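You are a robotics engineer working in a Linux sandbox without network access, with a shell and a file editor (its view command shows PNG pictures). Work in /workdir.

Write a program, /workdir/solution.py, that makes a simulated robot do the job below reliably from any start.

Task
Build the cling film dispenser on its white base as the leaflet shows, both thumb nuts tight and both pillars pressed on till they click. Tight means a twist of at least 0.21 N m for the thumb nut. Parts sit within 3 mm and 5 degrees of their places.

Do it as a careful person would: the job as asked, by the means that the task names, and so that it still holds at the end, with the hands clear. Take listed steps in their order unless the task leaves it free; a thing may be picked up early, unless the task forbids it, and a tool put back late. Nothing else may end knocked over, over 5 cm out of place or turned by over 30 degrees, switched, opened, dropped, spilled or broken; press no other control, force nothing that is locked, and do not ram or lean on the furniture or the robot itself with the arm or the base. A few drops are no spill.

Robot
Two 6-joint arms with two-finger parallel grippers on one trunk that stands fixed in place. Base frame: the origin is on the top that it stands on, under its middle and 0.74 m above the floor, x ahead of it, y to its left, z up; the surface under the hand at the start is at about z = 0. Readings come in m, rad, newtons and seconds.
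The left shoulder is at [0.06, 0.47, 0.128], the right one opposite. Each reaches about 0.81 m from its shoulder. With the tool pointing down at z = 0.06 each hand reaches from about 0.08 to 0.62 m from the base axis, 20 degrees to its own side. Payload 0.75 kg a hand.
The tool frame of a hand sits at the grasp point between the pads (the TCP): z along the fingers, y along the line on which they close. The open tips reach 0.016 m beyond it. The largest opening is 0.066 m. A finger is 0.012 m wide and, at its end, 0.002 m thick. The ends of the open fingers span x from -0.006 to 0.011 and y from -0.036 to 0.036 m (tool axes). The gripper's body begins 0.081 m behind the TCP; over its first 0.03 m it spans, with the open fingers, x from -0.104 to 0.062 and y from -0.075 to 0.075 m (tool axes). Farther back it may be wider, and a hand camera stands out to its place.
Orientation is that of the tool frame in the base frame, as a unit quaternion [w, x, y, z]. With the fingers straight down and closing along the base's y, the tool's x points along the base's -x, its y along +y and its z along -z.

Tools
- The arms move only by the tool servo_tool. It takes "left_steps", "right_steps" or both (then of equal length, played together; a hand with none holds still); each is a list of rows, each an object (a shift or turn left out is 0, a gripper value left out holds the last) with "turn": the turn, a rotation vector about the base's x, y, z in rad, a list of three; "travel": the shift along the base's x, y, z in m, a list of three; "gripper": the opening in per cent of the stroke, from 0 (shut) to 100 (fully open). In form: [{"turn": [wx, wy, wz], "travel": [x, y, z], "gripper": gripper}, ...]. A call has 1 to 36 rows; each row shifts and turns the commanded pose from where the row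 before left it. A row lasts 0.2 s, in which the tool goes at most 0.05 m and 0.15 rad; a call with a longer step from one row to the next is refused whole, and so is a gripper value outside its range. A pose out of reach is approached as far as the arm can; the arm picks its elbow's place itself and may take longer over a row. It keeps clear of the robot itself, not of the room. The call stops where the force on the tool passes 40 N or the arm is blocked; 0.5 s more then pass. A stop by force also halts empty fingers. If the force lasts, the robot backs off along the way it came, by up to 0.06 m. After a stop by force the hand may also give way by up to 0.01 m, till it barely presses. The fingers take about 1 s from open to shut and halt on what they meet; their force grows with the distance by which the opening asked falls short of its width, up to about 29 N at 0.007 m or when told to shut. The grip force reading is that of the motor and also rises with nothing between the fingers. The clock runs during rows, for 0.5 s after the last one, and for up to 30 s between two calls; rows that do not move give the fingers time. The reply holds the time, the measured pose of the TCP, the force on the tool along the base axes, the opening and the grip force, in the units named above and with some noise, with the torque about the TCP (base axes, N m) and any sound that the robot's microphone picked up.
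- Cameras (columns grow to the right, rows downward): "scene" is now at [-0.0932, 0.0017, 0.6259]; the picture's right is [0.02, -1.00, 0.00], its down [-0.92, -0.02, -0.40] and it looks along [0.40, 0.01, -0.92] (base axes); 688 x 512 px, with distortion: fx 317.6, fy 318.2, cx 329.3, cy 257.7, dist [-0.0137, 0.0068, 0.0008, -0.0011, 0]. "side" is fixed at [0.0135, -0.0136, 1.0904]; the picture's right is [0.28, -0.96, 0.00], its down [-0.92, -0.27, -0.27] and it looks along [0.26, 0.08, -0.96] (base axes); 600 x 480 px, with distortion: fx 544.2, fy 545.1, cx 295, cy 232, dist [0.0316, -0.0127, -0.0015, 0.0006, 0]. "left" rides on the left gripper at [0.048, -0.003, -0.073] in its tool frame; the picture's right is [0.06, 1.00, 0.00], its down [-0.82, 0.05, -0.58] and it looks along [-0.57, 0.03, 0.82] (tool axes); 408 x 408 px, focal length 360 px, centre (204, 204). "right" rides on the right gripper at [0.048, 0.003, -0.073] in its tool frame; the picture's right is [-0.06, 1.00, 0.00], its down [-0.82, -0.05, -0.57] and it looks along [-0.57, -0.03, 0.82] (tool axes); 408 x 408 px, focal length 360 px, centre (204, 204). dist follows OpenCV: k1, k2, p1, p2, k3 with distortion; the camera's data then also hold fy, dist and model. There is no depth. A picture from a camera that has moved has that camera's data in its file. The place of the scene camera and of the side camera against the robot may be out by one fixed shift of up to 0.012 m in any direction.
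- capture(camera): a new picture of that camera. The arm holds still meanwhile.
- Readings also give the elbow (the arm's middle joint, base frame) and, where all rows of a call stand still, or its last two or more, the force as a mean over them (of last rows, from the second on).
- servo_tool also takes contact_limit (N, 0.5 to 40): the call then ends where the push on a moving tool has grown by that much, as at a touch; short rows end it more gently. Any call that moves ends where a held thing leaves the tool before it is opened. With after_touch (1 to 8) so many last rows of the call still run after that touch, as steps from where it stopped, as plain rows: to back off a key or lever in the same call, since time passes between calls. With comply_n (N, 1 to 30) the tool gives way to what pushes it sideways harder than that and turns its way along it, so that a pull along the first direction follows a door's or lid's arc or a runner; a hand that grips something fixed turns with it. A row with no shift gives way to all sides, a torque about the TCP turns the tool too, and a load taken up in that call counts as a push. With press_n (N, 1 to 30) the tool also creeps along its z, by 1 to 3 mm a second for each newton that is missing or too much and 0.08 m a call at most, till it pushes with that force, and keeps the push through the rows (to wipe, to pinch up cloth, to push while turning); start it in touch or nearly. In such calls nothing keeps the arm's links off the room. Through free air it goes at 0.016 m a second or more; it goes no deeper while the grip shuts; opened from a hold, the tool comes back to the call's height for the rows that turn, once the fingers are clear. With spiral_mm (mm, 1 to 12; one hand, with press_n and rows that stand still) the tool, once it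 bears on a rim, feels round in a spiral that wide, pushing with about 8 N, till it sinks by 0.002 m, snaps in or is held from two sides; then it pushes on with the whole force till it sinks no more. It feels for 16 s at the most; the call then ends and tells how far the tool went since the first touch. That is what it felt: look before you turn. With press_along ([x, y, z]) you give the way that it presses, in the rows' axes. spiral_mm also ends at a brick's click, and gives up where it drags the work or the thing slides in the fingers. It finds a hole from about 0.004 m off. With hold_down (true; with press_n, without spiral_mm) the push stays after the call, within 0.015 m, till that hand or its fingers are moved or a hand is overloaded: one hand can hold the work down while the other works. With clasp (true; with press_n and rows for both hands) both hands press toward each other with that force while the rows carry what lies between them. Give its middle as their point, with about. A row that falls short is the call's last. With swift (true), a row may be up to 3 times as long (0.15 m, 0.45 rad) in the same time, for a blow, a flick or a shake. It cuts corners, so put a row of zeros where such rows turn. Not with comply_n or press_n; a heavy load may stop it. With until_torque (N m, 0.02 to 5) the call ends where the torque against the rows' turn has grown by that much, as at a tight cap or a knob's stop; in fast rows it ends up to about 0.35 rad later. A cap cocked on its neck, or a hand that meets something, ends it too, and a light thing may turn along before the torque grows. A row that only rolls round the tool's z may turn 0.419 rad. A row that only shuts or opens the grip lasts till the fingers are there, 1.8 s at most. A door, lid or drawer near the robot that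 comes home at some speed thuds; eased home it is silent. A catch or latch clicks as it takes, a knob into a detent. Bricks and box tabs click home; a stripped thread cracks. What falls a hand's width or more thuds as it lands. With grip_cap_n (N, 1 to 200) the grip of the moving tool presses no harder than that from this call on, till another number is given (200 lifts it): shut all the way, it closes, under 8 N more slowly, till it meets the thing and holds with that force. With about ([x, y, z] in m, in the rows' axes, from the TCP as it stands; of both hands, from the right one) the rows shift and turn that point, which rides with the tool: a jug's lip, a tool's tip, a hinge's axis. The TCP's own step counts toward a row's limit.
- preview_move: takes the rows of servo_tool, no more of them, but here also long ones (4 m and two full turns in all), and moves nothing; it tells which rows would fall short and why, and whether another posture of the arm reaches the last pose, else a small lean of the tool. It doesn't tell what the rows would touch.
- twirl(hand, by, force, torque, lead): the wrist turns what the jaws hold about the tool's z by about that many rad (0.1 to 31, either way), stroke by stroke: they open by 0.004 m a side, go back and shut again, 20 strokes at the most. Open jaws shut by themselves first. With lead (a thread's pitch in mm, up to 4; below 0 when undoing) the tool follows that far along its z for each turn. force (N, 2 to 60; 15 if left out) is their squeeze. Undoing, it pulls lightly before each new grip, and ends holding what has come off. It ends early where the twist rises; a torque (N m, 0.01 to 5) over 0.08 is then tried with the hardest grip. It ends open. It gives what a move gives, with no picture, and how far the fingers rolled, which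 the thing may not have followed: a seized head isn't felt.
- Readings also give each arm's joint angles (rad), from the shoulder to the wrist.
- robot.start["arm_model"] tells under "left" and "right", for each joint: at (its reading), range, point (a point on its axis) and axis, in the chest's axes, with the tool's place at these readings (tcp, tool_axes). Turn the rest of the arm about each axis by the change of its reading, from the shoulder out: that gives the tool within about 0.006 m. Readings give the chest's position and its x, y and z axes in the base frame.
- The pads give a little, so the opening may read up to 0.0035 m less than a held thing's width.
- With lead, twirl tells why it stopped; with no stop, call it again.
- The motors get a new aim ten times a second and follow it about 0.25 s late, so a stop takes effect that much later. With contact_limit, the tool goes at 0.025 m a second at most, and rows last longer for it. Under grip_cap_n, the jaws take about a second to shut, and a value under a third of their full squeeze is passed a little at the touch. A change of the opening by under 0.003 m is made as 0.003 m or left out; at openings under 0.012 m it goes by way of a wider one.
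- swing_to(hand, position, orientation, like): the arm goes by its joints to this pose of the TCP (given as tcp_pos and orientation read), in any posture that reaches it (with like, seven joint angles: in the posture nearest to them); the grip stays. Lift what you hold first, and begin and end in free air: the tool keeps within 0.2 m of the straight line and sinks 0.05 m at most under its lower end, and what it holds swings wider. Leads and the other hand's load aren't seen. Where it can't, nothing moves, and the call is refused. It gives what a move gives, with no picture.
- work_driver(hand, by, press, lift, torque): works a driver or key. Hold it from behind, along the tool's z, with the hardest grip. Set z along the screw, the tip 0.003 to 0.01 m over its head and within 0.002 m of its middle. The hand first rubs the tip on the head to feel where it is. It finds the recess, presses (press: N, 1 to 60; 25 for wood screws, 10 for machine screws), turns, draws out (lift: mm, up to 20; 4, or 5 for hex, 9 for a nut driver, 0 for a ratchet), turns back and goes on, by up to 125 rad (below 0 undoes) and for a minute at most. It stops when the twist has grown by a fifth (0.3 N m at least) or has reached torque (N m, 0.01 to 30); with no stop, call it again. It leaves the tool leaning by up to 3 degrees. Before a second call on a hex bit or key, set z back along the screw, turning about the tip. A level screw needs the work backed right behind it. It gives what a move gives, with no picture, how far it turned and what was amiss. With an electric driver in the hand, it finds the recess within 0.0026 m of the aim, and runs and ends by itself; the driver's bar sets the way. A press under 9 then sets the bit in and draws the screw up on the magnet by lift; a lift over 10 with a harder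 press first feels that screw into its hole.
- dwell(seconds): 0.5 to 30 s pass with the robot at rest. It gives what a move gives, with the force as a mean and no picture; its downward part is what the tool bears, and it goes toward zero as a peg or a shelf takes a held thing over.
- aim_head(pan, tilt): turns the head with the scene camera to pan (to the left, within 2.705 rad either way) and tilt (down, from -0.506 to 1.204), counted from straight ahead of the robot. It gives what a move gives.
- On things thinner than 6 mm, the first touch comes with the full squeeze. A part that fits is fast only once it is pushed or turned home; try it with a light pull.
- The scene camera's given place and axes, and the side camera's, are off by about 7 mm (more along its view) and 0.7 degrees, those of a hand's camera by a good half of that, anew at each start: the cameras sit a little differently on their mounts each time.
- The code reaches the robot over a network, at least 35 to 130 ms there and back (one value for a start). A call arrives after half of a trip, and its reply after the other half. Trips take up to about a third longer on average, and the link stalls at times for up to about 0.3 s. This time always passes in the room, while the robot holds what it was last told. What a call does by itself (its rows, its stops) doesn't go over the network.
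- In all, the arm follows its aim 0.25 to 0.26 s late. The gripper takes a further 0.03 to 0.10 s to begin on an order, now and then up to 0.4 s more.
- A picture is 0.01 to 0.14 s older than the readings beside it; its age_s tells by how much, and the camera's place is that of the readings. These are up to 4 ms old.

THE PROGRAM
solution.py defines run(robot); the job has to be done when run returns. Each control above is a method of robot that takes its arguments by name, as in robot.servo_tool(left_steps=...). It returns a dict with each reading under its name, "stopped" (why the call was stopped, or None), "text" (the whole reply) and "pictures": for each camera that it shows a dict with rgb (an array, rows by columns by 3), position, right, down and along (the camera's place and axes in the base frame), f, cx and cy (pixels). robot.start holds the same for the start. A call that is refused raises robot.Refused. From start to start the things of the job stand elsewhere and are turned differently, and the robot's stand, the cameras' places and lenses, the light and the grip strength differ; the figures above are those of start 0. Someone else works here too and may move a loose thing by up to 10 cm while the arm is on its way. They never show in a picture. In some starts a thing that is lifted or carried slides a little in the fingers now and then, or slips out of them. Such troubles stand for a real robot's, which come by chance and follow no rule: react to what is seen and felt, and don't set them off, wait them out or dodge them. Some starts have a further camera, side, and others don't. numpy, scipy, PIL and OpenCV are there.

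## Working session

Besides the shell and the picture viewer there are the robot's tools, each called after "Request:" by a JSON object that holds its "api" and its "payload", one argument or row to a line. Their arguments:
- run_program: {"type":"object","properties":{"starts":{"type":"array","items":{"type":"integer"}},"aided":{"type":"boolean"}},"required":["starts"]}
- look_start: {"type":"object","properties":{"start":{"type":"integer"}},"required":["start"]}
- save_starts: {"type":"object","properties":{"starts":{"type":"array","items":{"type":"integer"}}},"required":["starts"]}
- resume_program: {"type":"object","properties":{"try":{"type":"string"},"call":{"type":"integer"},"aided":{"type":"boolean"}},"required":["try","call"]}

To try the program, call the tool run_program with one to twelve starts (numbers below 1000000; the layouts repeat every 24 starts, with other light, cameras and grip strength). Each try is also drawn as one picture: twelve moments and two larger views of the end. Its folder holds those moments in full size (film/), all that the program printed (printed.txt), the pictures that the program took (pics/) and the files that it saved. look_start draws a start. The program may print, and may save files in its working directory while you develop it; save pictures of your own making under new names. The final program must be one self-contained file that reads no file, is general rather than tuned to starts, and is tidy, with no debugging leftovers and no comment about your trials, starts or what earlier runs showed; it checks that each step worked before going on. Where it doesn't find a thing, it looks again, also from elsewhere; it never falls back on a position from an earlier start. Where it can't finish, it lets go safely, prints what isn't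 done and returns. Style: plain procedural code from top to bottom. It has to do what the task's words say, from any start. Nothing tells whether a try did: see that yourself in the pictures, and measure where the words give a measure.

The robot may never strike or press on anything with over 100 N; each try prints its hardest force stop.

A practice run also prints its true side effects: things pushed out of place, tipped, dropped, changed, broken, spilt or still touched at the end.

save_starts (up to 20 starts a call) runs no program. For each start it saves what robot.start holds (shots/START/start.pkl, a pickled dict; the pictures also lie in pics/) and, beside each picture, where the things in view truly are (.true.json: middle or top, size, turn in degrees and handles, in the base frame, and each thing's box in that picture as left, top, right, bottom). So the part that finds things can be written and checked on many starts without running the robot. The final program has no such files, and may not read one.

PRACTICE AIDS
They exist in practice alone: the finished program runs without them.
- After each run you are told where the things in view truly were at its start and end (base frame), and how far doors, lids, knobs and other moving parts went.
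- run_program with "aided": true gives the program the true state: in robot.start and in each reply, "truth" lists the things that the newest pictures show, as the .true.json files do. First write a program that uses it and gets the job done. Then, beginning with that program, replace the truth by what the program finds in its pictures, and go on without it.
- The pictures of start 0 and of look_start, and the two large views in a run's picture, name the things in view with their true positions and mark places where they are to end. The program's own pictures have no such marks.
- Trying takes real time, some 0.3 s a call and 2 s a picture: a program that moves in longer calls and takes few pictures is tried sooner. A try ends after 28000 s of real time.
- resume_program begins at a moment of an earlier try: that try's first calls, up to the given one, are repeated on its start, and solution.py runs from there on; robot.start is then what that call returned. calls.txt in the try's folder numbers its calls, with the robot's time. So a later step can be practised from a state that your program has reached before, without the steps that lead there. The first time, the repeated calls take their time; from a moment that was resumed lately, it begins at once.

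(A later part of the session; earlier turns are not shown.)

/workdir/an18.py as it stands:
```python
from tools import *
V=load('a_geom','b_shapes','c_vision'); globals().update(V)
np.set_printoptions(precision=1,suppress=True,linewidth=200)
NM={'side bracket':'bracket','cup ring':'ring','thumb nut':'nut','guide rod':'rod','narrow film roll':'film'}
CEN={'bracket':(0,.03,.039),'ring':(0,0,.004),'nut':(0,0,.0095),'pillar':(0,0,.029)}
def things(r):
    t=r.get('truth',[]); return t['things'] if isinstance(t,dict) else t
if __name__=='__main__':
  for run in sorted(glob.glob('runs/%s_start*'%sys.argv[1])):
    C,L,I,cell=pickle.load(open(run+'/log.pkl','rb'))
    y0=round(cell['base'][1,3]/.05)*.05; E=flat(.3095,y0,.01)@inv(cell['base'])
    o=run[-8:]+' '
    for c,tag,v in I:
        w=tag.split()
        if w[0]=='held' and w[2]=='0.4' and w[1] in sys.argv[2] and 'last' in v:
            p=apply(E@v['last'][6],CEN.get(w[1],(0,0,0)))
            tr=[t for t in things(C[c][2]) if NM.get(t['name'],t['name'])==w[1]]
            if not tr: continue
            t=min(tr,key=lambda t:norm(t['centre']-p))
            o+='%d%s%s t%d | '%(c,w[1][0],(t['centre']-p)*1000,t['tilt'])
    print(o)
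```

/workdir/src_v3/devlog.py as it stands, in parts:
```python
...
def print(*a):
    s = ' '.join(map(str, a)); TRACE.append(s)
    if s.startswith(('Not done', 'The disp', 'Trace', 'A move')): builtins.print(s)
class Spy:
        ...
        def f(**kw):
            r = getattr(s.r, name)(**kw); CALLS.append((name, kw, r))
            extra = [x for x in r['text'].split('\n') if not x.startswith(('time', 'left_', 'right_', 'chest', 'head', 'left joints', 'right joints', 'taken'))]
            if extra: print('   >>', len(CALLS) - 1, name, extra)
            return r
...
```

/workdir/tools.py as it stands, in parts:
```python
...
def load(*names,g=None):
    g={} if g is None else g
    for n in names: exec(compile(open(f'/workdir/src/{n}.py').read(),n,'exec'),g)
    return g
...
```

Request:
{"api": "run_program", "payload": {
  "starts": [9,10,17,18,19,20,21,22,23,1,2,5],
  "aided": true
}}

```text
start 9: the program ran to its end; ended at 1561 s after 768 calls; force stops 0; side effects: none; picture: runs/015_start9/film.png
truly, at the start (base frame, m): side bracket middle [0.365, -0.204, 0.039], turned 95.0 degrees; side bracket middle [0.498, -0.299, 0.039], turned -86.0 degrees; cup ring middle [0.24, -0.374, 0.018], turned -87.0 degrees; roller middle [0.291, 0.373, 0.026], turned -69.0 degrees; guide rod middle [0.24, 0.353, 0.026], turned -69.0 degrees; roller middle [0.349, 0.395, 0.026], turned -69.0 degrees; guide rod middle [0.4, 0.415, 0.026], turned -69.0 degrees; narrow film roll middle [0.468, 0.441, 0.037], turned -69.0 degrees; thumb nut middle [0.115, -0.126, 0.01], turned -61.0 degrees; pillar middle [0.134, -0.044, 0.029], turned -69.0 degrees; thumb nut middle [0.175, -0.214, 0.01], turned -74.0 degrees; pillar middle [0.248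, -0.173, 0.029], turned -109.0 degrees; leaflet middle [0.56, -0.024, 0.133], turned -90.0 degrees; roller rack middle [0.359, 0.399, 0.016], turned -69.0 degrees; ring stand middle [0.24, -0.374, 0.007], turned -87.0 degrees
truly, at the end (base frame, m): side bracket middle [0.367, 0.172, 0.049], turned 90.0 degrees; side bracket middle [0.365, -0.073, 0.049], turned -90.0 degrees; cup ring middle [0.241, 0.05, 0.059], turned -90.0 degrees; roller middle [0.388, 0.048, 0.077], turned -90.0 degrees; guide rod middle [0.313, 0.051, 0.077], turned -90.0 degrees; roller middle [0.344, 0.05, 0.077], turned -90.0 degrees; guide rod middle [0.419, 0.05, 0.077], turned -90.0 degrees; narrow film roll middle [0.366, 0.051, 0.113], turned -90.0 degrees; thumb nut middle [0.366, 0.188, 0.026], turned -73.0 degrees; pillar middle [0.242, 0.118, 0.039], turned -40.0 degrees; thumb nut middle [0.366, -0.088, 0.026], turned -66.0 degrees; pillar middle [0.242, -0.018, 0.039], turned -109.0 degrees; roller rack middle [0.36, 0.399, 0.016], turned -69.0 degrees; ring stand middle [0.24, -0.374, 0.007], turned -87.0 degrees
The dispenser is built.

start 10: the program ran to its end; ended at 1502 s after 729 calls; force stops 0; side effects: none; picture: runs/015_start10/film.png
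truly, at the start (base frame, m): side bracket middle [0.362, -0.146, 0.039], turned 97.0 degrees; side bracket middle [0.471, -0.304, 0.039], turned -110.0 degrees; cup ring middle [0.169, -0.309, 0.018], turned -76.0 degrees; roller middle [0.339, 0.415, 0.026], turned -80.0 degrees; guide rod middle [0.285, 0.406, 0.026], turned -80.0 degrees; roller middle [0.401, 0.426, 0.026], turned -80.0 degrees; guide rod middle [0.455, 0.435, 0.026], turned -80.0 degrees; narrow film roll middle [0.526, 0.447, 0.037], turned -80.0 degrees; thumb nut middle [0.157, -0.113, 0.01], turned -97.0 degrees; pillar middle [0.139, -0.012, 0.029], turned -89.0 degrees; thumb nut middle [0.089, -0.113, 0.01], turned -60.0 degrees; pillar middle [0.249, -0.11, 0.029], turned -57.0 degrees; roller rack middle [0.411, 0.427, 0.016], turned -80.0 degrees; ring stand middle [0.169, -0.309, 0.007], turned -76.0 degrees
truly, at the end (base frame, m): side bracket middle [0.366, 0.223, 0.049], turned 90.0 degrees; side bracket middle [0.366, -0.023, 0.049], turned -90.0 degrees; cup ring middle [0.241, 0.1, 0.059], turned 90.0 degrees; roller middle [0.388, 0.099, 0.077], turned -90.0 degrees; guide rod middle [0.314, 0.099, 0.077], turned -90.0 degrees; roller middle [0.345, 0.102, 0.077], turned -90.0 degrees; guide rod middle [0.419, 0.099, 0.077], turned -90.0 degrees; narrow film roll middle [0.366, 0.101, 0.113], turned -90.0 degrees; thumb nut middle [0.366, 0.238, 0.026], turned -71.0 degrees; pillar middle [0.242, 0.168, 0.039], turned -74.0 degrees; thumb nut middle [0.366, -0.038, 0.026], turned -71.0 degrees; pillar middle [0.242, 0.032, 0.039], turned -46.0 degrees; roller rack middle [0.411, 0.427, 0.016], turned -80.0 degrees; ring stand middle [0.169, -0.309, 0.007], turned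 -76.0 degrees
The dispenser is built.

start 17: the program ran to its end; ended at 1477 s after 691 calls; force stops 0; side effects: none; picture: runs/015_start17/film.png
truly, at the start (base frame, m): side bracket middle [0.367, -0.294, 0.039], turned 83.0 degrees; side bracket middle [0.426, -0.458, 0.039], turned -113.0 degrees; cup ring middle [0.246, -0.471, 0.018], turned -95.0 degrees; roller middle [0.192, 0.264, 0.026], turned -79.0 degrees; guide rod middle [0.138, 0.253, 0.026], turned -79.0 degrees; roller middle [0.253, 0.276, 0.026], turned -79.0 degrees; guide rod middle [0.307, 0.287, 0.026], turned -79.0 degrees; narrow film roll middle [0.377, 0.301, 0.037], turned -79.0 degrees; thumb nut middle [0.095, -0.225, 0.01], turned -110.0 degrees; pillar middle [0.268, -0.283, 0.029], turned -88.0 degrees; thumb nut middle [0.107, -0.28, 0.01], turned -81.0 degrees; pillar middle [0.244, -0.331, 0.029], turned -109.0 degrees; roller rack middle [0.263, 0.279, 0.016], turned -79.0 degrees; leaflet middle [0.579, -0.144, 0.133], turned -88.0 degrees; ring stand middle [0.246, -0.471, 0.007], turned -95.0 degrees
truly, at the end (base frame, m): side bracket middle [0.367, 0.073, 0.049], turned 91.0 degrees; side bracket middle [0.365, -0.174, 0.049], turned -90.0 degrees; cup ring middle [0.241, -0.051, 0.059], turned -90.0 degrees; roller middle [0.388, -0.051, 0.077], turned -91.0 degrees; guide rod middle [0.313, -0.049, 0.077], turned -90.0 degrees; roller middle [0.346, -0.05, 0.077], turned -91.0 degrees; guide rod middle [0.419, -0.05, 0.077], turned -90.0 degrees; narrow film roll middle [0.367, -0.051, 0.113], turned -91.0 degrees; thumb nut middle [0.366, -0.188, 0.026], turned -116.0 degrees; pillar middle [0.242, 0.018, 0.039], turned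 -60.0 degrees; thumb nut middle [0.366, 0.088, 0.026], turned -81.0 degrees; pillar middle [0.242, -0.118, 0.039], turned -84.0 degrees; ring stand middle [0.246, -0.471, 0.007], turned -95.0 degrees; roller rack middle [0.265, 0.279, 0.016], turned -79.0 degrees
The dispenser is built.

start 18: the program ran to its end; ended at 1462 s after 689 calls; force stops 0; side effects: none; picture: runs/015_start18/film.png
truly, at the start (base frame, m): side bracket middle [0.376, -0.301, 0.039], turned 98.0 degrees; side bracket middle [0.456, -0.41, 0.039], turned -78.0 degrees; cup ring middle [0.293, -0.504, 0.018], turned -92.0 degrees; roller middle [0.245, 0.297, 0.026], turned -81.0 degrees; guide rod middle [0.19, 0.288, 0.026], turned -81.0 degrees; roller middle [0.306, 0.306, 0.026], turned -81.0 degrees; guide rod middle [0.36, 0.314, 0.026], turned -81.0 degrees; narrow film roll middle [0.432, 0.325, 0.037], turned -81.0 degrees; thumb nut middle [0.061, -0.137, 0.01], turned -63.0 degrees; pillar middle [0.271, -0.264, 0.029], turned -67.0 degrees; thumb nut middle [0.192, -0.327, 0.01], turned -102.0 degrees; pillar middle [0.258, -0.349, 0.029], turned -63.0 degrees; leaflet middle [0.584, -0.095, 0.133], turned -89.0 degrees; roller rack middle [0.317, 0.308, 0.016], turned -81.0 degrees; ring stand middle [0.293, -0.504, 0.007], turned -92.0 degrees
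truly, at the end (base frame, m): side bracket middle [0.366, 0.073, 0.049], turned 90.0 degrees; side bracket middle [0.366, -0.173, 0.049], turned -90.0 degrees; cup ring middle [0.241, -0.05, 0.059], turned 90.0 degrees; roller middle [0.388, -0.05, 0.077], turned -90.0 degrees; guide rod middle [0.314, -0.049, 0.077], turned -90.0 degrees; roller middle [0.345, -0.05, 0.077], turned -90.0 degrees; guide rod middle [0.419, -0.05, 0.077], turned -90.0 degrees; narrow film roll middle [0.366, -0.05, 0.113], turned -90.0 degrees; thumb nut middle [0.366, 0.088, 0.026], turned -83.0 degrees; pillar middle [0.242, -0.118, 0.039], turned -51.0 degrees; thumb nut middle [0.366, -0.188, 0.026], turned -72.0 degrees; pillar middle [0.242, 0.018, 0.039], turned -21.0 degrees; ring stand middle [0.293, -0.504, 0.007], turned -92.0 degrees; roller rack middle [0.317, 0.308, 0.016], turned -81.0 degrees
The dispenser is built.

start 19: the program ran to its end; ended at 1606 s after 754 calls; force stops 0; side effects: none; picture: runs/015_start19/film.png
truly, at the start (base frame, m): side bracket middle [0.362, -0.196, 0.039], turned 87.0 degrees; side bracket middle [0.45, -0.347, 0.039], turned -88.0 degrees; cup ring middle [0.293, -0.407, 0.018], turned -94.0 degrees; roller middle [0.309, 0.405, 0.026], turned -87.0 degrees; guide rod middle [0.254, 0.402, 0.026], turned -87.0 degrees; roller middle [0.371, 0.409, 0.026], turned -87.0 degrees; guide rod middle [0.426, 0.412, 0.026], turned -87.0 degrees; narrow film roll middle [0.498, 0.415, 0.037], turned -87.0 degrees; thumb nut middle [0.253, -0.228, 0.01], turned -114.0 degrees; pillar middle [0.139, -0.165, 0.029], turned -52.0 degrees; thumb nut middle [0.082, -0.217, 0.01], turned -102.0 degrees; pillar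 middle [0.26, -0.17, 0.029], turned -90.0 degrees; roller rack middle [0.382, 0.409, 0.016], turned -87.0 degrees; leaflet middle [0.568, 0.019, 0.133], turned -88.0 degrees
truly, at the end (base frame, m): side bracket middle [0.366, 0.173, 0.049], turned 90.0 degrees; side bracket middle [0.367, -0.072, 0.049], turned -90.0 degrees; cup ring middle [0.242, 0.049, 0.059], turned -90.0 degrees; roller middle [0.388, 0.051, 0.077], turned -90.0 degrees; guide rod middle [0.313, 0.05, 0.077], turned -90.0 degrees; roller middle [0.344, 0.049, 0.077], turned -90.0 degrees; guide rod middle [0.419, 0.05, 0.077], turned 90.0 degrees; narrow film roll middle [0.366, 0.051, 0.113], turned -90.0 degrees; thumb nut middle [0.366, 0.188, 0.026], turned -103.0 degrees; pillar middle [0.242, -0.018, 0.039], turned -54.0 degrees; thumb nut middle [0.366, -0.088, 0.026], turned -125.0 degrees; pillar middle [0.242, 0.118, 0.039], turned -71.0 degrees; ring stand middle [0.293, -0.407, 0.007], turned -94.0 degrees; roller rack middle [0.382, 0.409, 0.016], turned -87.0 degrees
The dispenser is built.

start 20: the program ran to its end; ended at 1537 s after 727 calls; force stops 0; side effects: none; picture: runs/015_start20/film.png
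truly, at the start (base frame, m): side bracket middle [0.372, -0.164, 0.039], turned 83.0 degrees; side bracket middle [0.378, -0.286, 0.039], turned -97.0 degrees; cup ring middle [0.203, -0.339, 0.018], turned -92.0 degrees; roller middle [0.333, 0.39, 0.026], turned -93.0 degrees; guide rod middle [0.278, 0.393, 0.026], turned -93.0 degrees; roller middle [0.395, 0.386, 0.026], turned -93.0 degrees; guide rod middle [0.449, 0.383, 0.026], turned -93.0 degrees; narrow film roll middle [0.522, 0.378, 0.037], turned -93.0 degrees; thumb nut middle [0.222, -0.107, 0.01], turned -84.0 degrees; pillar middle [0.277, -0.106, 0.029], turned -90.0 degrees; thumb nut middle [0.08, -0.156, 0.01], turned -95.0 degrees; pillar middle [0.264, -0.215, 0.029], turned -105.0 degrees; leaflet middle [0.579, 0.043, 0.133], turned -88.0 degrees; roller rack middle [0.405, 0.386, 0.016], turned -93.0 degrees; ring stand middle [0.203, -0.339, 0.007], turned -92.0 degrees
truly, at the end (base frame, m): side bracket middle [0.367, 0.222, 0.049], turned 90.0 degrees; side bracket middle [0.366, -0.023, 0.049], turned -90.0 degrees; cup ring middle [0.243, 0.101, 0.059], turned 90.0 degrees; roller middle [0.388, 0.101, 0.077], turned -90.0 degrees; guide rod middle [0.314, 0.1, 0.077], turned -90.0 degrees; roller middle [0.346, 0.1, 0.077], turned -90.0 degrees; guide rod middle [0.42, 0.1, 0.077], turned -90.0 degrees; narrow film roll middle [0.367, 0.101, 0.113], turned -90.0 degrees; thumb nut middle [0.366, 0.238, 0.026], turned -75.0 degrees; pillar middle [0.242, 0.168, 0.039], turned -63.0 degrees; thumb nut middle [0.366, -0.038, 0.026], turned 122.0 degrees; pillar middle [0.242, 0.032, 0.039], turned -91.0 degrees; roller rack middle [0.405, 0.385, 0.016], turned -93.0 degrees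; ring stand middle [0.203, -0.339, 0.007], turned -92.0 degrees
The dispenser is built.

start 21: the program ran to its end; ended at 1514 s after 700 calls; force stops 0; side effects: none; picture: runs/015_start21/film.png
truly, at the start (base frame, m): side bracket middle [0.37, -0.197, 0.039], turned 94.0 degrees; side bracket middle [0.428, -0.343, 0.039], turned -52.0 degrees; cup ring middle [0.246, -0.404, 0.018], turned -105.0 degrees; roller middle [0.369, 0.375, 0.026], turned -103.0 degrees; guide rod middle [0.315, 0.387, 0.026], turned -103.0 degrees; roller middle [0.429, 0.361, 0.026], turned -103.0 degrees; guide rod middle [0.483, 0.349, 0.026], turned -103.0 degrees; narrow film roll middle [0.553, 0.333, 0.037], turned -103.0 degrees; thumb nut middle [0.104, -0.039, 0.01], turned -84.0 degrees; pillar middle [0.151, -0.044, 0.029], turned -62.0 degrees; thumb nut middle [0.068, -0.147, 0.01], turned -56.0 degrees; pillar middle [0.146, -0.167, 0.029], turned -71.0 degrees; roller rack middle [0.44, 0.359, 0.016], turned -103.0 degrees; leaflet middle [0.581, -0.001, 0.133], turned -91.0 degrees; ring stand middle [0.246, -0.404, 0.007], turned -105.0 degrees
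truly, at the end (base frame, m): side bracket middle [0.367, 0.173, 0.049], turned 90.0 degrees; side bracket middle [0.365, -0.074, 0.049], turned -90.0 degrees; cup ring middle [0.242, 0.051, 0.059], turned 90.0 degrees; roller middle [0.387, 0.049, 0.077], turned -90.0 degrees; guide rod middle [0.313, 0.05, 0.077], turned -90.0 degrees; roller middle [0.345, 0.049, 0.077], turned -90.0 degrees; guide rod middle [0.419, 0.048, 0.077], turned -90.0 degrees; narrow film roll middle [0.366, 0.051, 0.113], turned 90.0 degrees; thumb nut middle [0.366, 0.188, 0.026], turned -31.0 degrees; pillar middle [0.242, 0.118, 0.039], turned -30.0 degrees; thumb nut middle [0.366, -0.088, 0.026], turned -93.0 degrees; pillar middle [0.242, -0.018, 0.039], turned -72.0 degrees; ring stand middle [0.246, -0.404, 0.007], turned -104.0 degrees; roller rack middle [0.441, 0.358, 0.016], turned -103.0 degrees
The dispenser is built.

start 22: the program ran to its end; ended at 1457 s after 688 calls; force stops 0; side effects: none; picture: runs/015_start22/film.png
truly, at the start (base frame, m): side bracket middle [0.373, -0.132, 0.039], turned 81.0 degrees; side bracket middle [0.428, -0.264, 0.039], turned -110.0 degrees; cup ring middle [0.205, -0.337, 0.018], turned -93.0 degrees; roller middle [0.365, 0.448, 0.026], turned -91.0 degrees; guide rod middle [0.31, 0.449, 0.026], turned -91.0 degrees; roller middle [0.427, 0.446, 0.026], turned -91.0 degrees; guide rod middle [0.482, 0.445, 0.026], turned -91.0 degrees; narrow film roll middle [0.554, 0.443, 0.037], turned -91.0 degrees; thumb nut middle [0.124, -0.1, 0.01], turned -118.0 degrees; pillar middle [0.14, -0.026, 0.029], turned -127.0 degrees; thumb nut middle [0.258, -0.147, 0.01], turned -88.0 degrees; pillar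 middle [0.26, -0.188, 0.029], turned -85.0 degrees; roller rack middle [0.438, 0.446, 0.016], turned -91.0 degrees; ring stand middle [0.205, -0.337, 0.007], turned -93.0 degrees
truly, at the end (base frame, m): side bracket middle [0.366, 0.223, 0.049], turned 90.0 degrees; side bracket middle [0.365, -0.023, 0.049], turned -90.0 degrees; cup ring middle [0.242, 0.1, 0.059], turned 90.0 degrees; roller middle [0.387, 0.1, 0.077], turned -90.0 degrees; guide rod middle [0.313, 0.1, 0.077], turned -90.0 degrees; roller middle [0.345, 0.101, 0.077], turned -90.0 degrees; guide rod middle [0.419, 0.098, 0.077], turned -90.0 degrees; narrow film roll middle [0.366, 0.099, 0.113], turned -90.0 degrees; thumb nut middle [0.366, 0.238, 0.026], turned -122.0 degrees; pillar middle [0.242, 0.168, 0.039], turned -115.0 degrees; thumb nut middle [0.366, -0.038, 0.026], turned -149.0 degrees; pillar middle [0.242, 0.032, 0.039], turned -70.0 degrees; roller rack middle [0.44, 0.446, 0.016], turned -92.0 degrees; ring stand middle [0.205, -0.337, 0.007], turned -93.0 degrees
The dispenser is built.

start 23: the program ran to its end; ended at 1713 s after 829 calls; force stops 0; side effects: none; picture: runs/015_start23/film.png
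truly, at the start (base frame, m): side bracket middle [0.367, -0.234, 0.039], turned 91.0 degrees; side bracket middle [0.46, -0.336, 0.039], turned -88.0 degrees; cup ring middle [0.245, -0.405, 0.018], turned -110.0 degrees; roller middle [0.283, 0.399, 0.026], turned -104.0 degrees; guide rod middle [0.23, 0.412, 0.026], turned -104.0 degrees; roller middle [0.343, 0.384, 0.026], turned -104.0 degrees; guide rod middle [0.397, 0.371, 0.026], turned -104.0 degrees; narrow film roll middle [0.467, 0.353, 0.037], turned -104.0 degrees; thumb nut middle [0.165, -0.176, 0.01], turned -110.0 degrees; pillar middle [0.245, -0.182, 0.029], turned -70.0 degrees; thumb nut middle [0.261, -0.275, 0.01], turned -113.0 degrees; pillar middle [0.294, -0.16, 0.029], turned -57.0 degrees; leaflet middle [0.573, -0.029, 0.133], turned -89.0 degrees; roller rack middle [0.354, 0.381, 0.016], turned -104.0 degrees; ring stand middle [0.245, -0.405, 0.007], turned -110.0 degrees
truly, at the end (base frame, m): side bracket middle [0.366, 0.173, 0.049], turned 90.0 degrees; side bracket middle [0.366, -0.073, 0.049], turned -90.0 degrees; cup ring middle [0.243, 0.049, 0.059], turned 90.0 degrees; roller middle [0.345, 0.05, 0.077], turned 90.0 degrees; guide rod middle [0.312, 0.051, 0.077], turned -90.0 degrees; roller middle [0.388, 0.049, 0.077], turned -90.0 degrees; guide rod middle [0.419, 0.051, 0.077], turned -90.0 degrees; narrow film roll middle [0.366, 0.048, 0.113], turned -90.0 degrees; thumb nut middle [0.366, 0.188, 0.026], turned -100.0 degrees; pillar middle [0.242, 0.118, 0.039], turned -51.0 degrees; thumb nut middle [0.366, -0.088, 0.026], turned -101.0 degrees; pillar middle [0.242, -0.018, 0.039], turned -45.0 degrees; ring stand middle [0.245, -0.405, 0.007],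 turned -110.0 degrees; roller rack middle [0.355, 0.381, 0.016], turned -104.0 degrees
The dispenser is built.

start 1: the program ran to its end; ended at 1517 s after 690 calls; force stops 0; side effects: none; picture: runs/015_start1/film.png
truly, at the start (base frame, m): side bracket middle [0.361, -0.277, 0.039], turned 85.0 degrees; side bracket middle [0.419, -0.382, 0.039], turned -95.0 degrees; cup ring middle [0.241, -0.492, 0.018], turned -113.0 degrees; roller middle [0.154, 0.248, 0.026], turned -87.0 degrees; guide rod middle [0.099, 0.245, 0.026], turned -87.0 degrees; roller middle [0.215, 0.252, 0.026], turned -87.0 degrees; guide rod middle [0.27, 0.255, 0.026], turned -87.0 degrees; narrow film roll middle [0.343, 0.259, 0.037], turned -87.0 degrees; thumb nut middle [0.194, -0.267, 0.01], turned -99.0 degrees; pillar middle [0.244, -0.28, 0.029], turned -93.0 degrees; thumb nut middle [0.127, -0.287, 0.01], turned -88.0 degrees; pillar middle [0.245, -0.363, 0.029], turned -83.0 degrees; roller rack middle [0.226, 0.252, 0.016], turned -87.0 degrees; leaflet middle [0.573, -0.075, 0.133], turned -86.0 degrees; ring stand middle [0.241, -0.492, 0.007], turned -113.0 degrees
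truly, at the end (base frame, m): side bracket middle [0.367, 0.073, 0.049], turned 90.0 degrees; side bracket middle [0.366, -0.172, 0.049], turned -90.0 degrees; cup ring middle [0.242, -0.05, 0.059], turned 90.0 degrees; roller middle [0.388, -0.05, 0.077], turned -90.0 degrees; guide rod middle [0.314, -0.05, 0.077], turned -90.0 degrees; roller middle [0.345, -0.049, 0.077], turned -90.0 degrees; guide rod middle [0.419, -0.05, 0.077], turned -90.0 degrees; narrow film roll middle [0.367, -0.05, 0.113], turned -90.0 degrees; thumb nut middle [0.366, -0.188, 0.026], turned -54.0 degrees; pillar middle [0.242, -0.118, 0.039], turned -78.0 degrees; thumb nut middle [0.366, 0.088, 0.026], turned -95.0 degrees; pillar middle [0.242, 0.018, 0.039], turned -41.0 degrees; ring stand middle [0.241, -0.492, 0.007], turned -113.0 degrees; roller rack middle [0.227, 0.252, 0.016], turned -87.0 degrees
The dispenser is built.

start 2: the program ran to its end; ended at 1662 s after 794 calls; force stops 0; side effects: none; picture: runs/015_start2/film.png
truly, at the start (base frame, m): side bracket middle [0.367, -0.219, 0.039], turned 84.0 degrees; side bracket middle [0.45, -0.358, 0.039], turned -116.0 degrees; cup ring middle [0.263, -0.381, 0.018], turned -74.0 degrees; roller middle [0.377, 0.391, 0.026], turned -107.0 degrees; guide rod middle [0.325, 0.407, 0.026], turned -107.0 degrees; roller middle [0.437, 0.374, 0.026], turned -107.0 degrees; guide rod middle [0.489, 0.358, 0.026], turned -107.0 degrees; narrow film roll middle [0.559, 0.337, 0.037], turned -107.0 degrees; thumb nut middle [0.084, -0.125, 0.01], turned -76.0 degrees; pillar middle [0.154, -0.154, 0.029], turned -122.0 degrees; thumb nut middle [0.181, -0.21, 0.01], turned -82.0 degrees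; pillar middle [0.244, -0.234, 0.029], turned -107.0 degrees; roller rack middle [0.447, 0.37, 0.016], turned -107.0 degrees; leaflet middle [0.571, -0.043, 0.133], turned -92.0 degrees; ring stand middle [0.263, -0.381, 0.007], turned -74.0 degrees
truly, at the end (base frame, m): side bracket middle [0.365, 0.173, 0.049], turned 90.0 degrees; side bracket middle [0.367, -0.073, 0.049], turned -90.0 degrees; cup ring middle [0.243, 0.05, 0.059], turned -90.0 degrees; roller middle [0.388, 0.05, 0.077], turned 90.0 degrees; guide rod middle [0.314, 0.05, 0.077], turned 90.0 degrees; roller middle [0.344, 0.051, 0.077], turned 90.0 degrees; guide rod middle [0.418, 0.052, 0.077], turned 90.0 degrees; narrow film roll middle [0.366, 0.051, 0.113], turned 90.0 degrees; thumb nut middle [0.366, 0.188, 0.026], turned -77.0 degrees; pillar middle [0.242, -0.018, 0.039], turned -134.0 degrees; thumb nut middle [0.366, -0.088, 0.026], turned -85.0 degrees; pillar middle [0.242, 0.118, 0.039], turned -72.0 degrees; ring stand middle [0.263, -0.381, 0.007], turned -74.0 degrees; roller rack middle [0.448, 0.37, 0.016], turned -107.0 degrees
The dispenser is built.

start 5: the program ran to its end; ended at 1512 s after 737 calls; force stops 0; side effects: none; picture: runs/015_start5/film.png
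truly, at the start (base frame, m): side bracket middle [0.365, -0.217, 0.039], turned 98.0 degrees; side bracket middle [0.434, -0.369, 0.039], turned -111.0 degrees; cup ring middle [0.276, -0.378, 0.018], turned -82.0 degrees; roller middle [0.348, 0.368, 0.026], turned -77.0 degrees; guide rod middle [0.294, 0.356, 0.026], turned -77.0 degrees; roller middle [0.409, 0.381, 0.026], turned -77.0 degrees; guide rod middle [0.462, 0.393, 0.026], turned -77.0 degrees; narrow film roll middle [0.533, 0.409, 0.037], turned -77.0 degrees; thumb nut middle [0.174, -0.185, 0.01], turned -83.0 degrees; pillar middle [0.258, -0.162, 0.029], turned -102.0 degrees; thumb nut middle [0.192, -0.241, 0.01], turned -111.0 degrees; pillar middle [0.26, -0.216, 0.029], turned -84.0 degrees; leaflet middle [0.58, -0.048, 0.133], turned -90.0 degrees; roller rack middle [0.419, 0.384, 0.016], turned -77.0 degrees; ring stand middle [0.276, -0.378, 0.007], turned -82.0 degrees
truly, at the end (base frame, m): side bracket middle [0.367, 0.172, 0.049], turned 90.0 degrees; side bracket middle [0.366, -0.073, 0.049], turned -90.0 degrees; cup ring middle [0.241, 0.049, 0.059], turned -90.0 degrees; roller middle [0.388, 0.05, 0.077], turned -90.0 degrees; guide rod middle [0.314, 0.051, 0.077], turned -90.0 degrees; roller middle [0.345, 0.05, 0.077], turned -90.0 degrees; guide rod middle [0.419, 0.05, 0.077], turned -90.0 degrees; narrow film roll middle [0.367, 0.049, 0.113], turned -90.0 degrees; thumb nut middle [0.366, 0.188, 0.026], turned -64.0 degrees; pillar middle [0.242, -0.018, 0.039], turned -90.0 degrees; thumb nut middle [0.366, -0.088, 0.026], turned -147.0 degrees; pillar middle [0.242, 0.118, 0.039], turned -56.0 degrees; ring stand middle [0.276, -0.378, 0.007], turned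 -82.0 degrees; roller rack middle [0.421, 0.384, 0.016], turned -77.0 degrees
The dispenser is built.
```

```bash
cd /workdir; cat > stats.sh <<'E'
for d in runs/$1_start*; do f=$d/trace.txt; echo "$(basename $d) fail=$(grep -c 'CARRY FAILED' $f) slid=$(grep -c SLID $f) notbuilt=$(grep 'NOT BUILT' $f | grep -vc relay) noplan=$(grep -c 'NO PLAN' $f) fallen=$(grep -c FALLEN $f) stop=$(grep STOPPED $f | grep -vc -i torque) bottoms=$(grep -c 'at bottom' $f) blind=$(grep -c 'at bottom False' $f) descents=$(awk '/^   lower/{if(!p)n++;p=1;next}{p=0}END{print n}' $f) carries=$(grep -c '^carry' $f) $(grep -h -B40 'CARRY FAILED' $f | awk '/^carry/{k=$3} /CARRY FAILED/{printf "[%s %s] ",k,$0}')"; done
grep -h ">>" runs/$1_start*/trace.txt | sed 's/.*\[//' | sed 's/[0-9.]\+/N/g' | sort | uniq -c | sort -rn | cut -c1-200 | head -12
E
bash stats.sh 015
cat > an29.py <<'E'
from an18 import *
np.set_printoptions(precision=1)
for run in sorted(glob.glob('runs/%s_start*'%sys.argv[1])):
    C,L,I,cell=pickle.load(open(run+'/log.pkl','rb'))
    tw=[l for l in open(run+'/trace.txt') if l.startswith(('   load','Done','  seated nut'))]
    o=[];cur=[]
    for l in tw:
        if l.startswith('   load'): cur.append(float(l.split('[')[1].split(']')[0].split()[2]))
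        elif cur and l.startswith('Done'): o.append('%.2f(n=%d)'%(max(cur),len(cur))); cur=[]
    st=[int(l.split()[1]) for l in open(run+'/trace.txt') if l.startswith('   stroke')]
    print(run[-8:],'twist',o,'strokes',[a for a,b in zip(st,st[1:]+[0]) if b==0])
E
python an29.py 015
```

```text
015_start1 fail=0 slid=0 notbuilt=0 noplan=0 fallen=0 stop=0 bottoms=13 blind=0 descents=13 carries=13 
015_start10 fail=0 slid=2 notbuilt=0 noplan=0 fallen=0 stop=0 bottoms=13 blind=0 descents=13 carries=13 
015_start17 fail=1 slid=2 notbuilt=1 noplan=0 fallen=0 stop=1 bottoms=13 blind=0 descents=14 carries=14 [roller CARRY FAILED   548] 
015_start18 fail=0 slid=0 notbuilt=0 noplan=0 fallen=0 stop=0 bottoms=12 blind=0 descents=12 carries=12 
015_start19 fail=1 slid=4 notbuilt=2 noplan=0 fallen=0 stop=1 bottoms=15 blind=0 descents=16 carries=16 [rod CARRY FAILED   656] 
015_start2 fail=0 slid=1 notbuilt=1 noplan=0 fallen=0 stop=0 bottoms=14 blind=0 descents=14 carries=14 
015_start20 fail=0 slid=0 notbuilt=0 noplan=0 fallen=0 stop=0 bottoms=13 blind=0 descents=14 carries=13 
015_start21 fail=0 slid=0 notbuilt=0 noplan=0 fallen=0 stop=0 bottoms=13 blind=0 descents=13 carries=13 
015_start22 fail=0 slid=3 notbuilt=0 noplan=0 fallen=0 stop=0 bottoms=13 blind=0 descents=16 carries=13 
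015_start23 fail=2 slid=3 notbuilt=3 noplan=0 fallen=0 stop=2 bottoms=15 blind=0 descents=16 carries=17 [bracket CARRY FAILED   73] [roller CARRY FAILED   679] 
015_start5 fail=0 slid=1 notbuilt=0 noplan=0 fallen=0 stop=0 bottoms=15 blind=0 descents=15 carries=14 
015_start9 fail=0 slid=3 notbuilt=0 noplan=0 fallen=0 stop=0 bottoms=13 blind=0 descents=20 carries=13 
     24 'heard: snap']
     13 'stopped in row N (left hand): the torque grew by the amount asked; the commanded pose is now the measured one']
     12 'stopped in row N (right hand): the torque grew by the amount asked; the commanded pose is now the measured one']
      4 'stopped in row N (left hand): the held thing left the tool; the commanded pose is now the measured one']
5_start1 twist ['0.45(n=6)', '0.44(n=12)'] strokes [34, 34]
_start10 twist ['0.38(n=14)', '0.44(n=6)'] strokes [34, 34]
_start17 twist ['0.45(n=6)', '0.45(n=12)'] strokes [34, 34]
_start18 twist ['0.41(n=20)', '0.39(n=19)'] strokes [35, 34]
_start19 twist ['0.44(n=7)', '0.43(n=4)'] strokes [34, 34]
5_start2 twist ['0.46(n=17)', '0.43(n=12)'] strokes [35, 34]
_start20 twist ['0.44(n=14)', '0.45(n=4)'] strokes [34, 36]
_start21 twist ['0.46(n=6)', '0.46(n=7)'] strokes [34, 34]
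_start22 twist ['0.47(n=9)', '0.47(n=4)'] strokes [34, 35]
_start23 twist ['0.44(n=10)', '0.49(n=15)'] strokes [35, 34]
5_start5 twist ['0.46(n=10)', '0.46(n=3)'] strokes [34, 35]
5_start9 twist ['0.45(n=4)', '0.46(n=17)'] strokes [34, 34]
```

View /workdir/runs/015_start23/film.png

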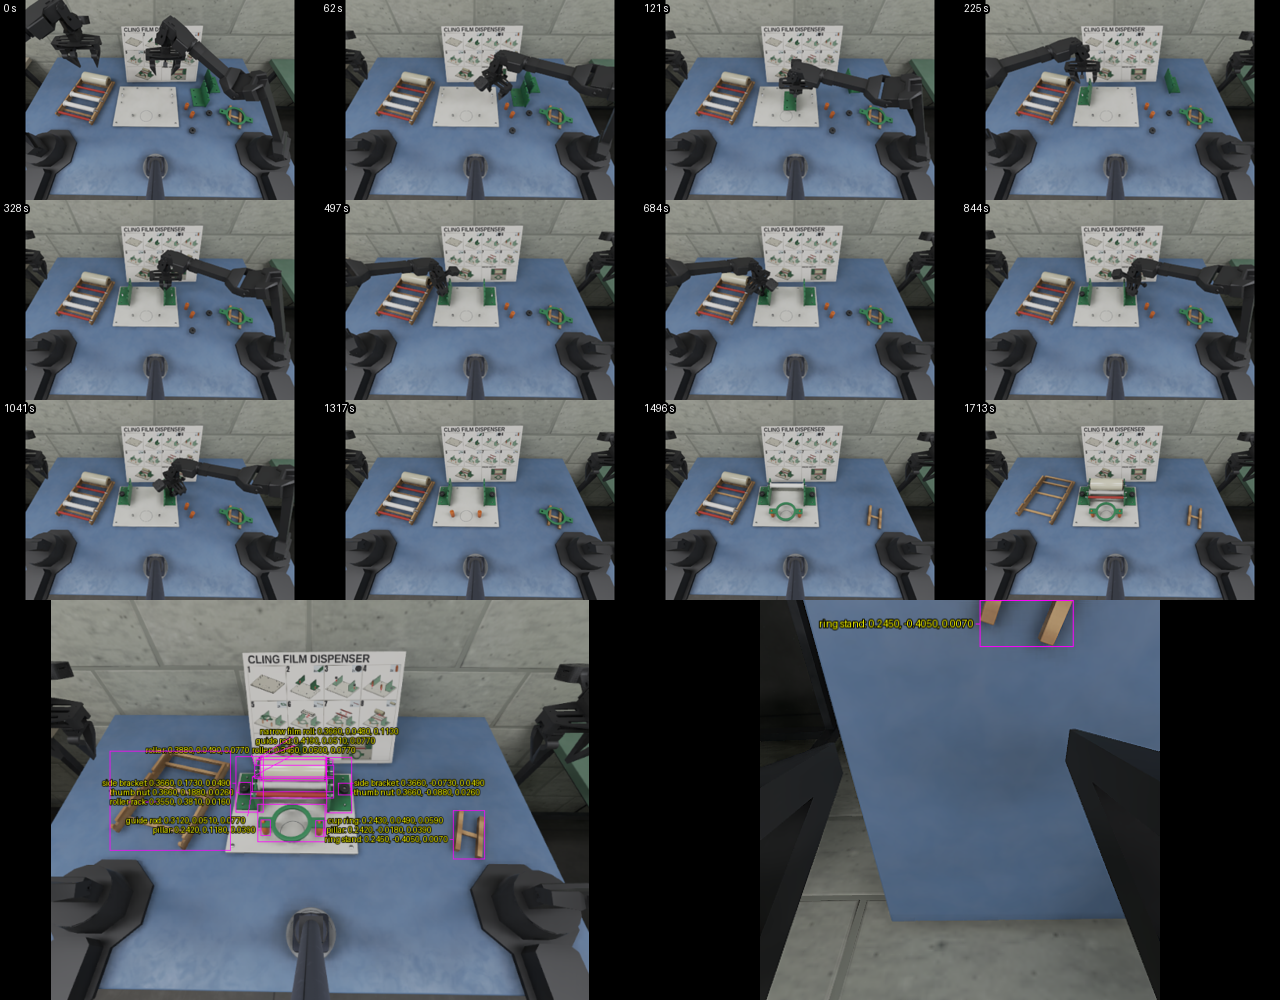

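```bash
cd /workdir && for s in 2 19 23; do echo "== $s"; grep -B14 "NOT BUILT  " runs/015_start$s/trace.txt | grep -v "base \|fit_held" | cut -c1-170 | tail -32; done
```

```text
== 2
  at bottom True [-0.46  0.73  0.55] [ 0.34  0.08 -0.29]
   press [-0. -0.  0.] [-1.6, -2.2, 4.2]
   press [ 0.04  0.28 -0.12] [-0.4, -0.6, 7.8]
   press [ 0.09  1.1  -0.35] [-0.5, -4.1, 10.8]
   press [ 0.13  1.07 -0.48] [-0.3, -1.4, 13.6]
   press [ 0.02  1.17 -0.58] [-2.4, -5.3, 15.1]
   press [ 0.01  1.25 -0.71] [-2.0, -6.1, 15.9]
   press [-0.1   1.24 -0.86] [-1.3, -5.6, 16.8]
   press [-0.04  1.1  -0.99] [-1.2, -4.7, 17.8]
   press [-0.04  1.28 -1.27] [-2.3, -5.9, 18.8]
   press [-0.06  1.46 -1.85] [-3.2, -5.8, 20.9]
   press [-0.03  1.6  -2.05] [-1.2, -4.2, 21.5]
   press [-0.05  1.75 -3.01] [-0.8, -0.8, 21.2]
NOT BUILT  529
== 19
  at bottom True [-0.09  0.39  0.87] [ 0.35 -0.08 -0.01]
   press [-0.07  0.02 -0.  ] [-0.3, -2.6, 5.3]
   press [-0.06  0.19 -0.13] [-1.0, -2.7, 9.6]
   press [ 0.12  0.49 -0.38] [-1.0, -2.9, 10.4]
   press [ 0.13  0.75 -0.42] [-2.0, -4.5, 13.5]
   press [ 0.2   0.77 -0.53] [-1.1, -6.6, 14.5]
   press [ 0.09  0.62 -0.49] [-1.7, -7.8, 17.0]
   press [ 0.1   0.59 -0.65] [-3.2, -8.6, 19.1]
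   press [ 0.11  0.54 -0.63] [-3.6, -9.6, 19.4]
   press [ 0.17  0.67 -0.74] [-3.9, -13.4, 22.4]
   press [ 0.23  0.66 -1.01] [-4.9, -14.0, 24.2]
   press [ 0.24  0.9  -1.45] [-5.5, -16.0, 25.3]
   press [ 0.4   1.77 -2.47] [-4.0, -11.6, 26.3]
NOT BUILT  493
--
  at bottom True [ 0.65 -0.64  0.59] [-0.03 -0.29  0.14]
  seated roller 1.00 [ 0.27 -0.37  0.9 ] [-0.41 -0.04  0.4 ] sd [ 1.57  1.7   2.14 25.65 33.86 20.49]
Done: near roller
survey rod(428,408,92;0.1) rod(256,399,92;0.2) fil(503,429,91;0.2)
carry left rod cost 4.4  lean 10.0 q [ 0.05  0.21  2.    0.24  0.91 -1.57] [ 0.82  0.64  1.11  0.14  1.25 -0.74] 646
  locate rod 0.99 [-0.38 -2.76 -0.02] [-0.03  0.    0.28] sd [0.11 0.55 0.34]
  locate rod 0.97 [ 0.18  0.04 -0.07] [-0.02  0.   -0.09] sd [0.05 0.44 0.3 ]
  gripped rod w 12.0 [-0.73 -0.27 -0.32] [-0.14  0.37 -0.12]
   >> 655 servo_tool ['stopped in row 7 (left hand): the held thing left the tool; the commanded pose is now the measured one']
STOPPED stopped in row 7 (left hand): the held thing left the tool; the commanded pose is now the measured one
CARRY FAILED   656
NOT BUILT  661
== 23
NOT BUILT relay 63
survey rin(249,-408,69;0.1) bra(464,-309,-178;0.0) pil(249,-185,0;0.3) pil(297,-162,0;0.3) nut(168,-178,-2;0.2) nut(265,-278,-3;0.3) rod(401,369,75;0.1) rod(234,414,75;0.
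carry left bracket cost 1.1  lean 10.0 q [ 1.1   0.64  1.11 -0.16  1.33  1.12] [ 0.87  0.31  1.66 -0.15  1.08  0.93] 64
  locate bracket 0.99 [1.23 0.61 0.06] [0.1  0.11 0.12] sd [0.17 0.09 0.28]
  gripped bracket w 5.7 [ 0.15 -0.31 -0.42] [ 0.03  0.06 -0.08]
   >> 72 servo_tool ['stopped in row 8 (left hand): the held thing left the tool; the commanded pose is now the measured one']
STOPPED stopped in row 8 (left hand): the held thing left the tool; the commanded pose is now the measured one
CARRY FAILED   73
NOT BUILT  78
--
   lower 19.6 [ 0.36  1.03 21.  ] [ 0.21 -0.19 -0.13]
   lower 13.9 [ 0.47 -0.13 14.16] [ 0.06 -0.05 -0.08]
   lower 8.3 [-0.16 -0.44  9.46] [ 0.19 -0.07 -0.14]
   lower 2.6 [0.2  0.26 4.26] [ 0.08  0.02 -0.06]
   lower -3.0 [0.56 0.74 0.17] [ 0.26 -0.06 -0.  ]
  at bottom True [0.31 0.7  0.17] [ 0.01  0.13 -0.06]
  seated bracket 0.93 [ 2.37 -1.52 -3.33] [-0.73 -0.32 -0.12] sd [ 0.27  0.11  0.57  1.78 10.04  2.15]
  seated bracket 0.97 [ 2.29 -1.31 -2.92] [-0.53  0.58 -0.16] sd [ 0.41  0.17  0.8   2.46 11.15  3.1 ]
NOT BUILT  138
--
  at bottom True [-0.16 -0.37  0.81] [ 0.46 -0.27 -0.05]
  seated ring 0.93 [ 0.57 -0.15  0.03] [-0.06  0.33  0.03] sd [0.06 0.17 0.2  2.71 3.27 1.16]
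Done: cup ring
survey rod(233,411,75;0.1) rod(401,369,75;0.1) fil(472,352,76;0.2) rol(347,382,76;0.2) rol(287,396,76;0.2)
carry left roller cost 0.7  lean 0.0 q [ 0.3  -0.16  2.46  0.    0.85 -1.53] [ 0.96  0.6   1.18 -0.15  1.28 -0.59] 669
  locate roller 1.00 [ 1.27 -1.25  0.04] [-0.08  0.02  0.03] sd [0.13 0.38 0.32]
  locate roller 0.99 [ 0.03  0.13 -0.05] [ 0.06 -0.03 -0.07] sd [0.1  0.37 0.24]
  gripped roller w 23.1 [-0.23 -0.02 -0.93] [ 0.12 -0.05  0.68]
   >> 678 servo_tool ['stopped in row 7 (left hand): the held thing left the tool; the commanded pose is now the measured one']
STOPPED stopped in row 7 (left hand): the held thing left the tool; the commanded pose is now the measured one
CARRY FAILED   679
NOT BUILT  684
```

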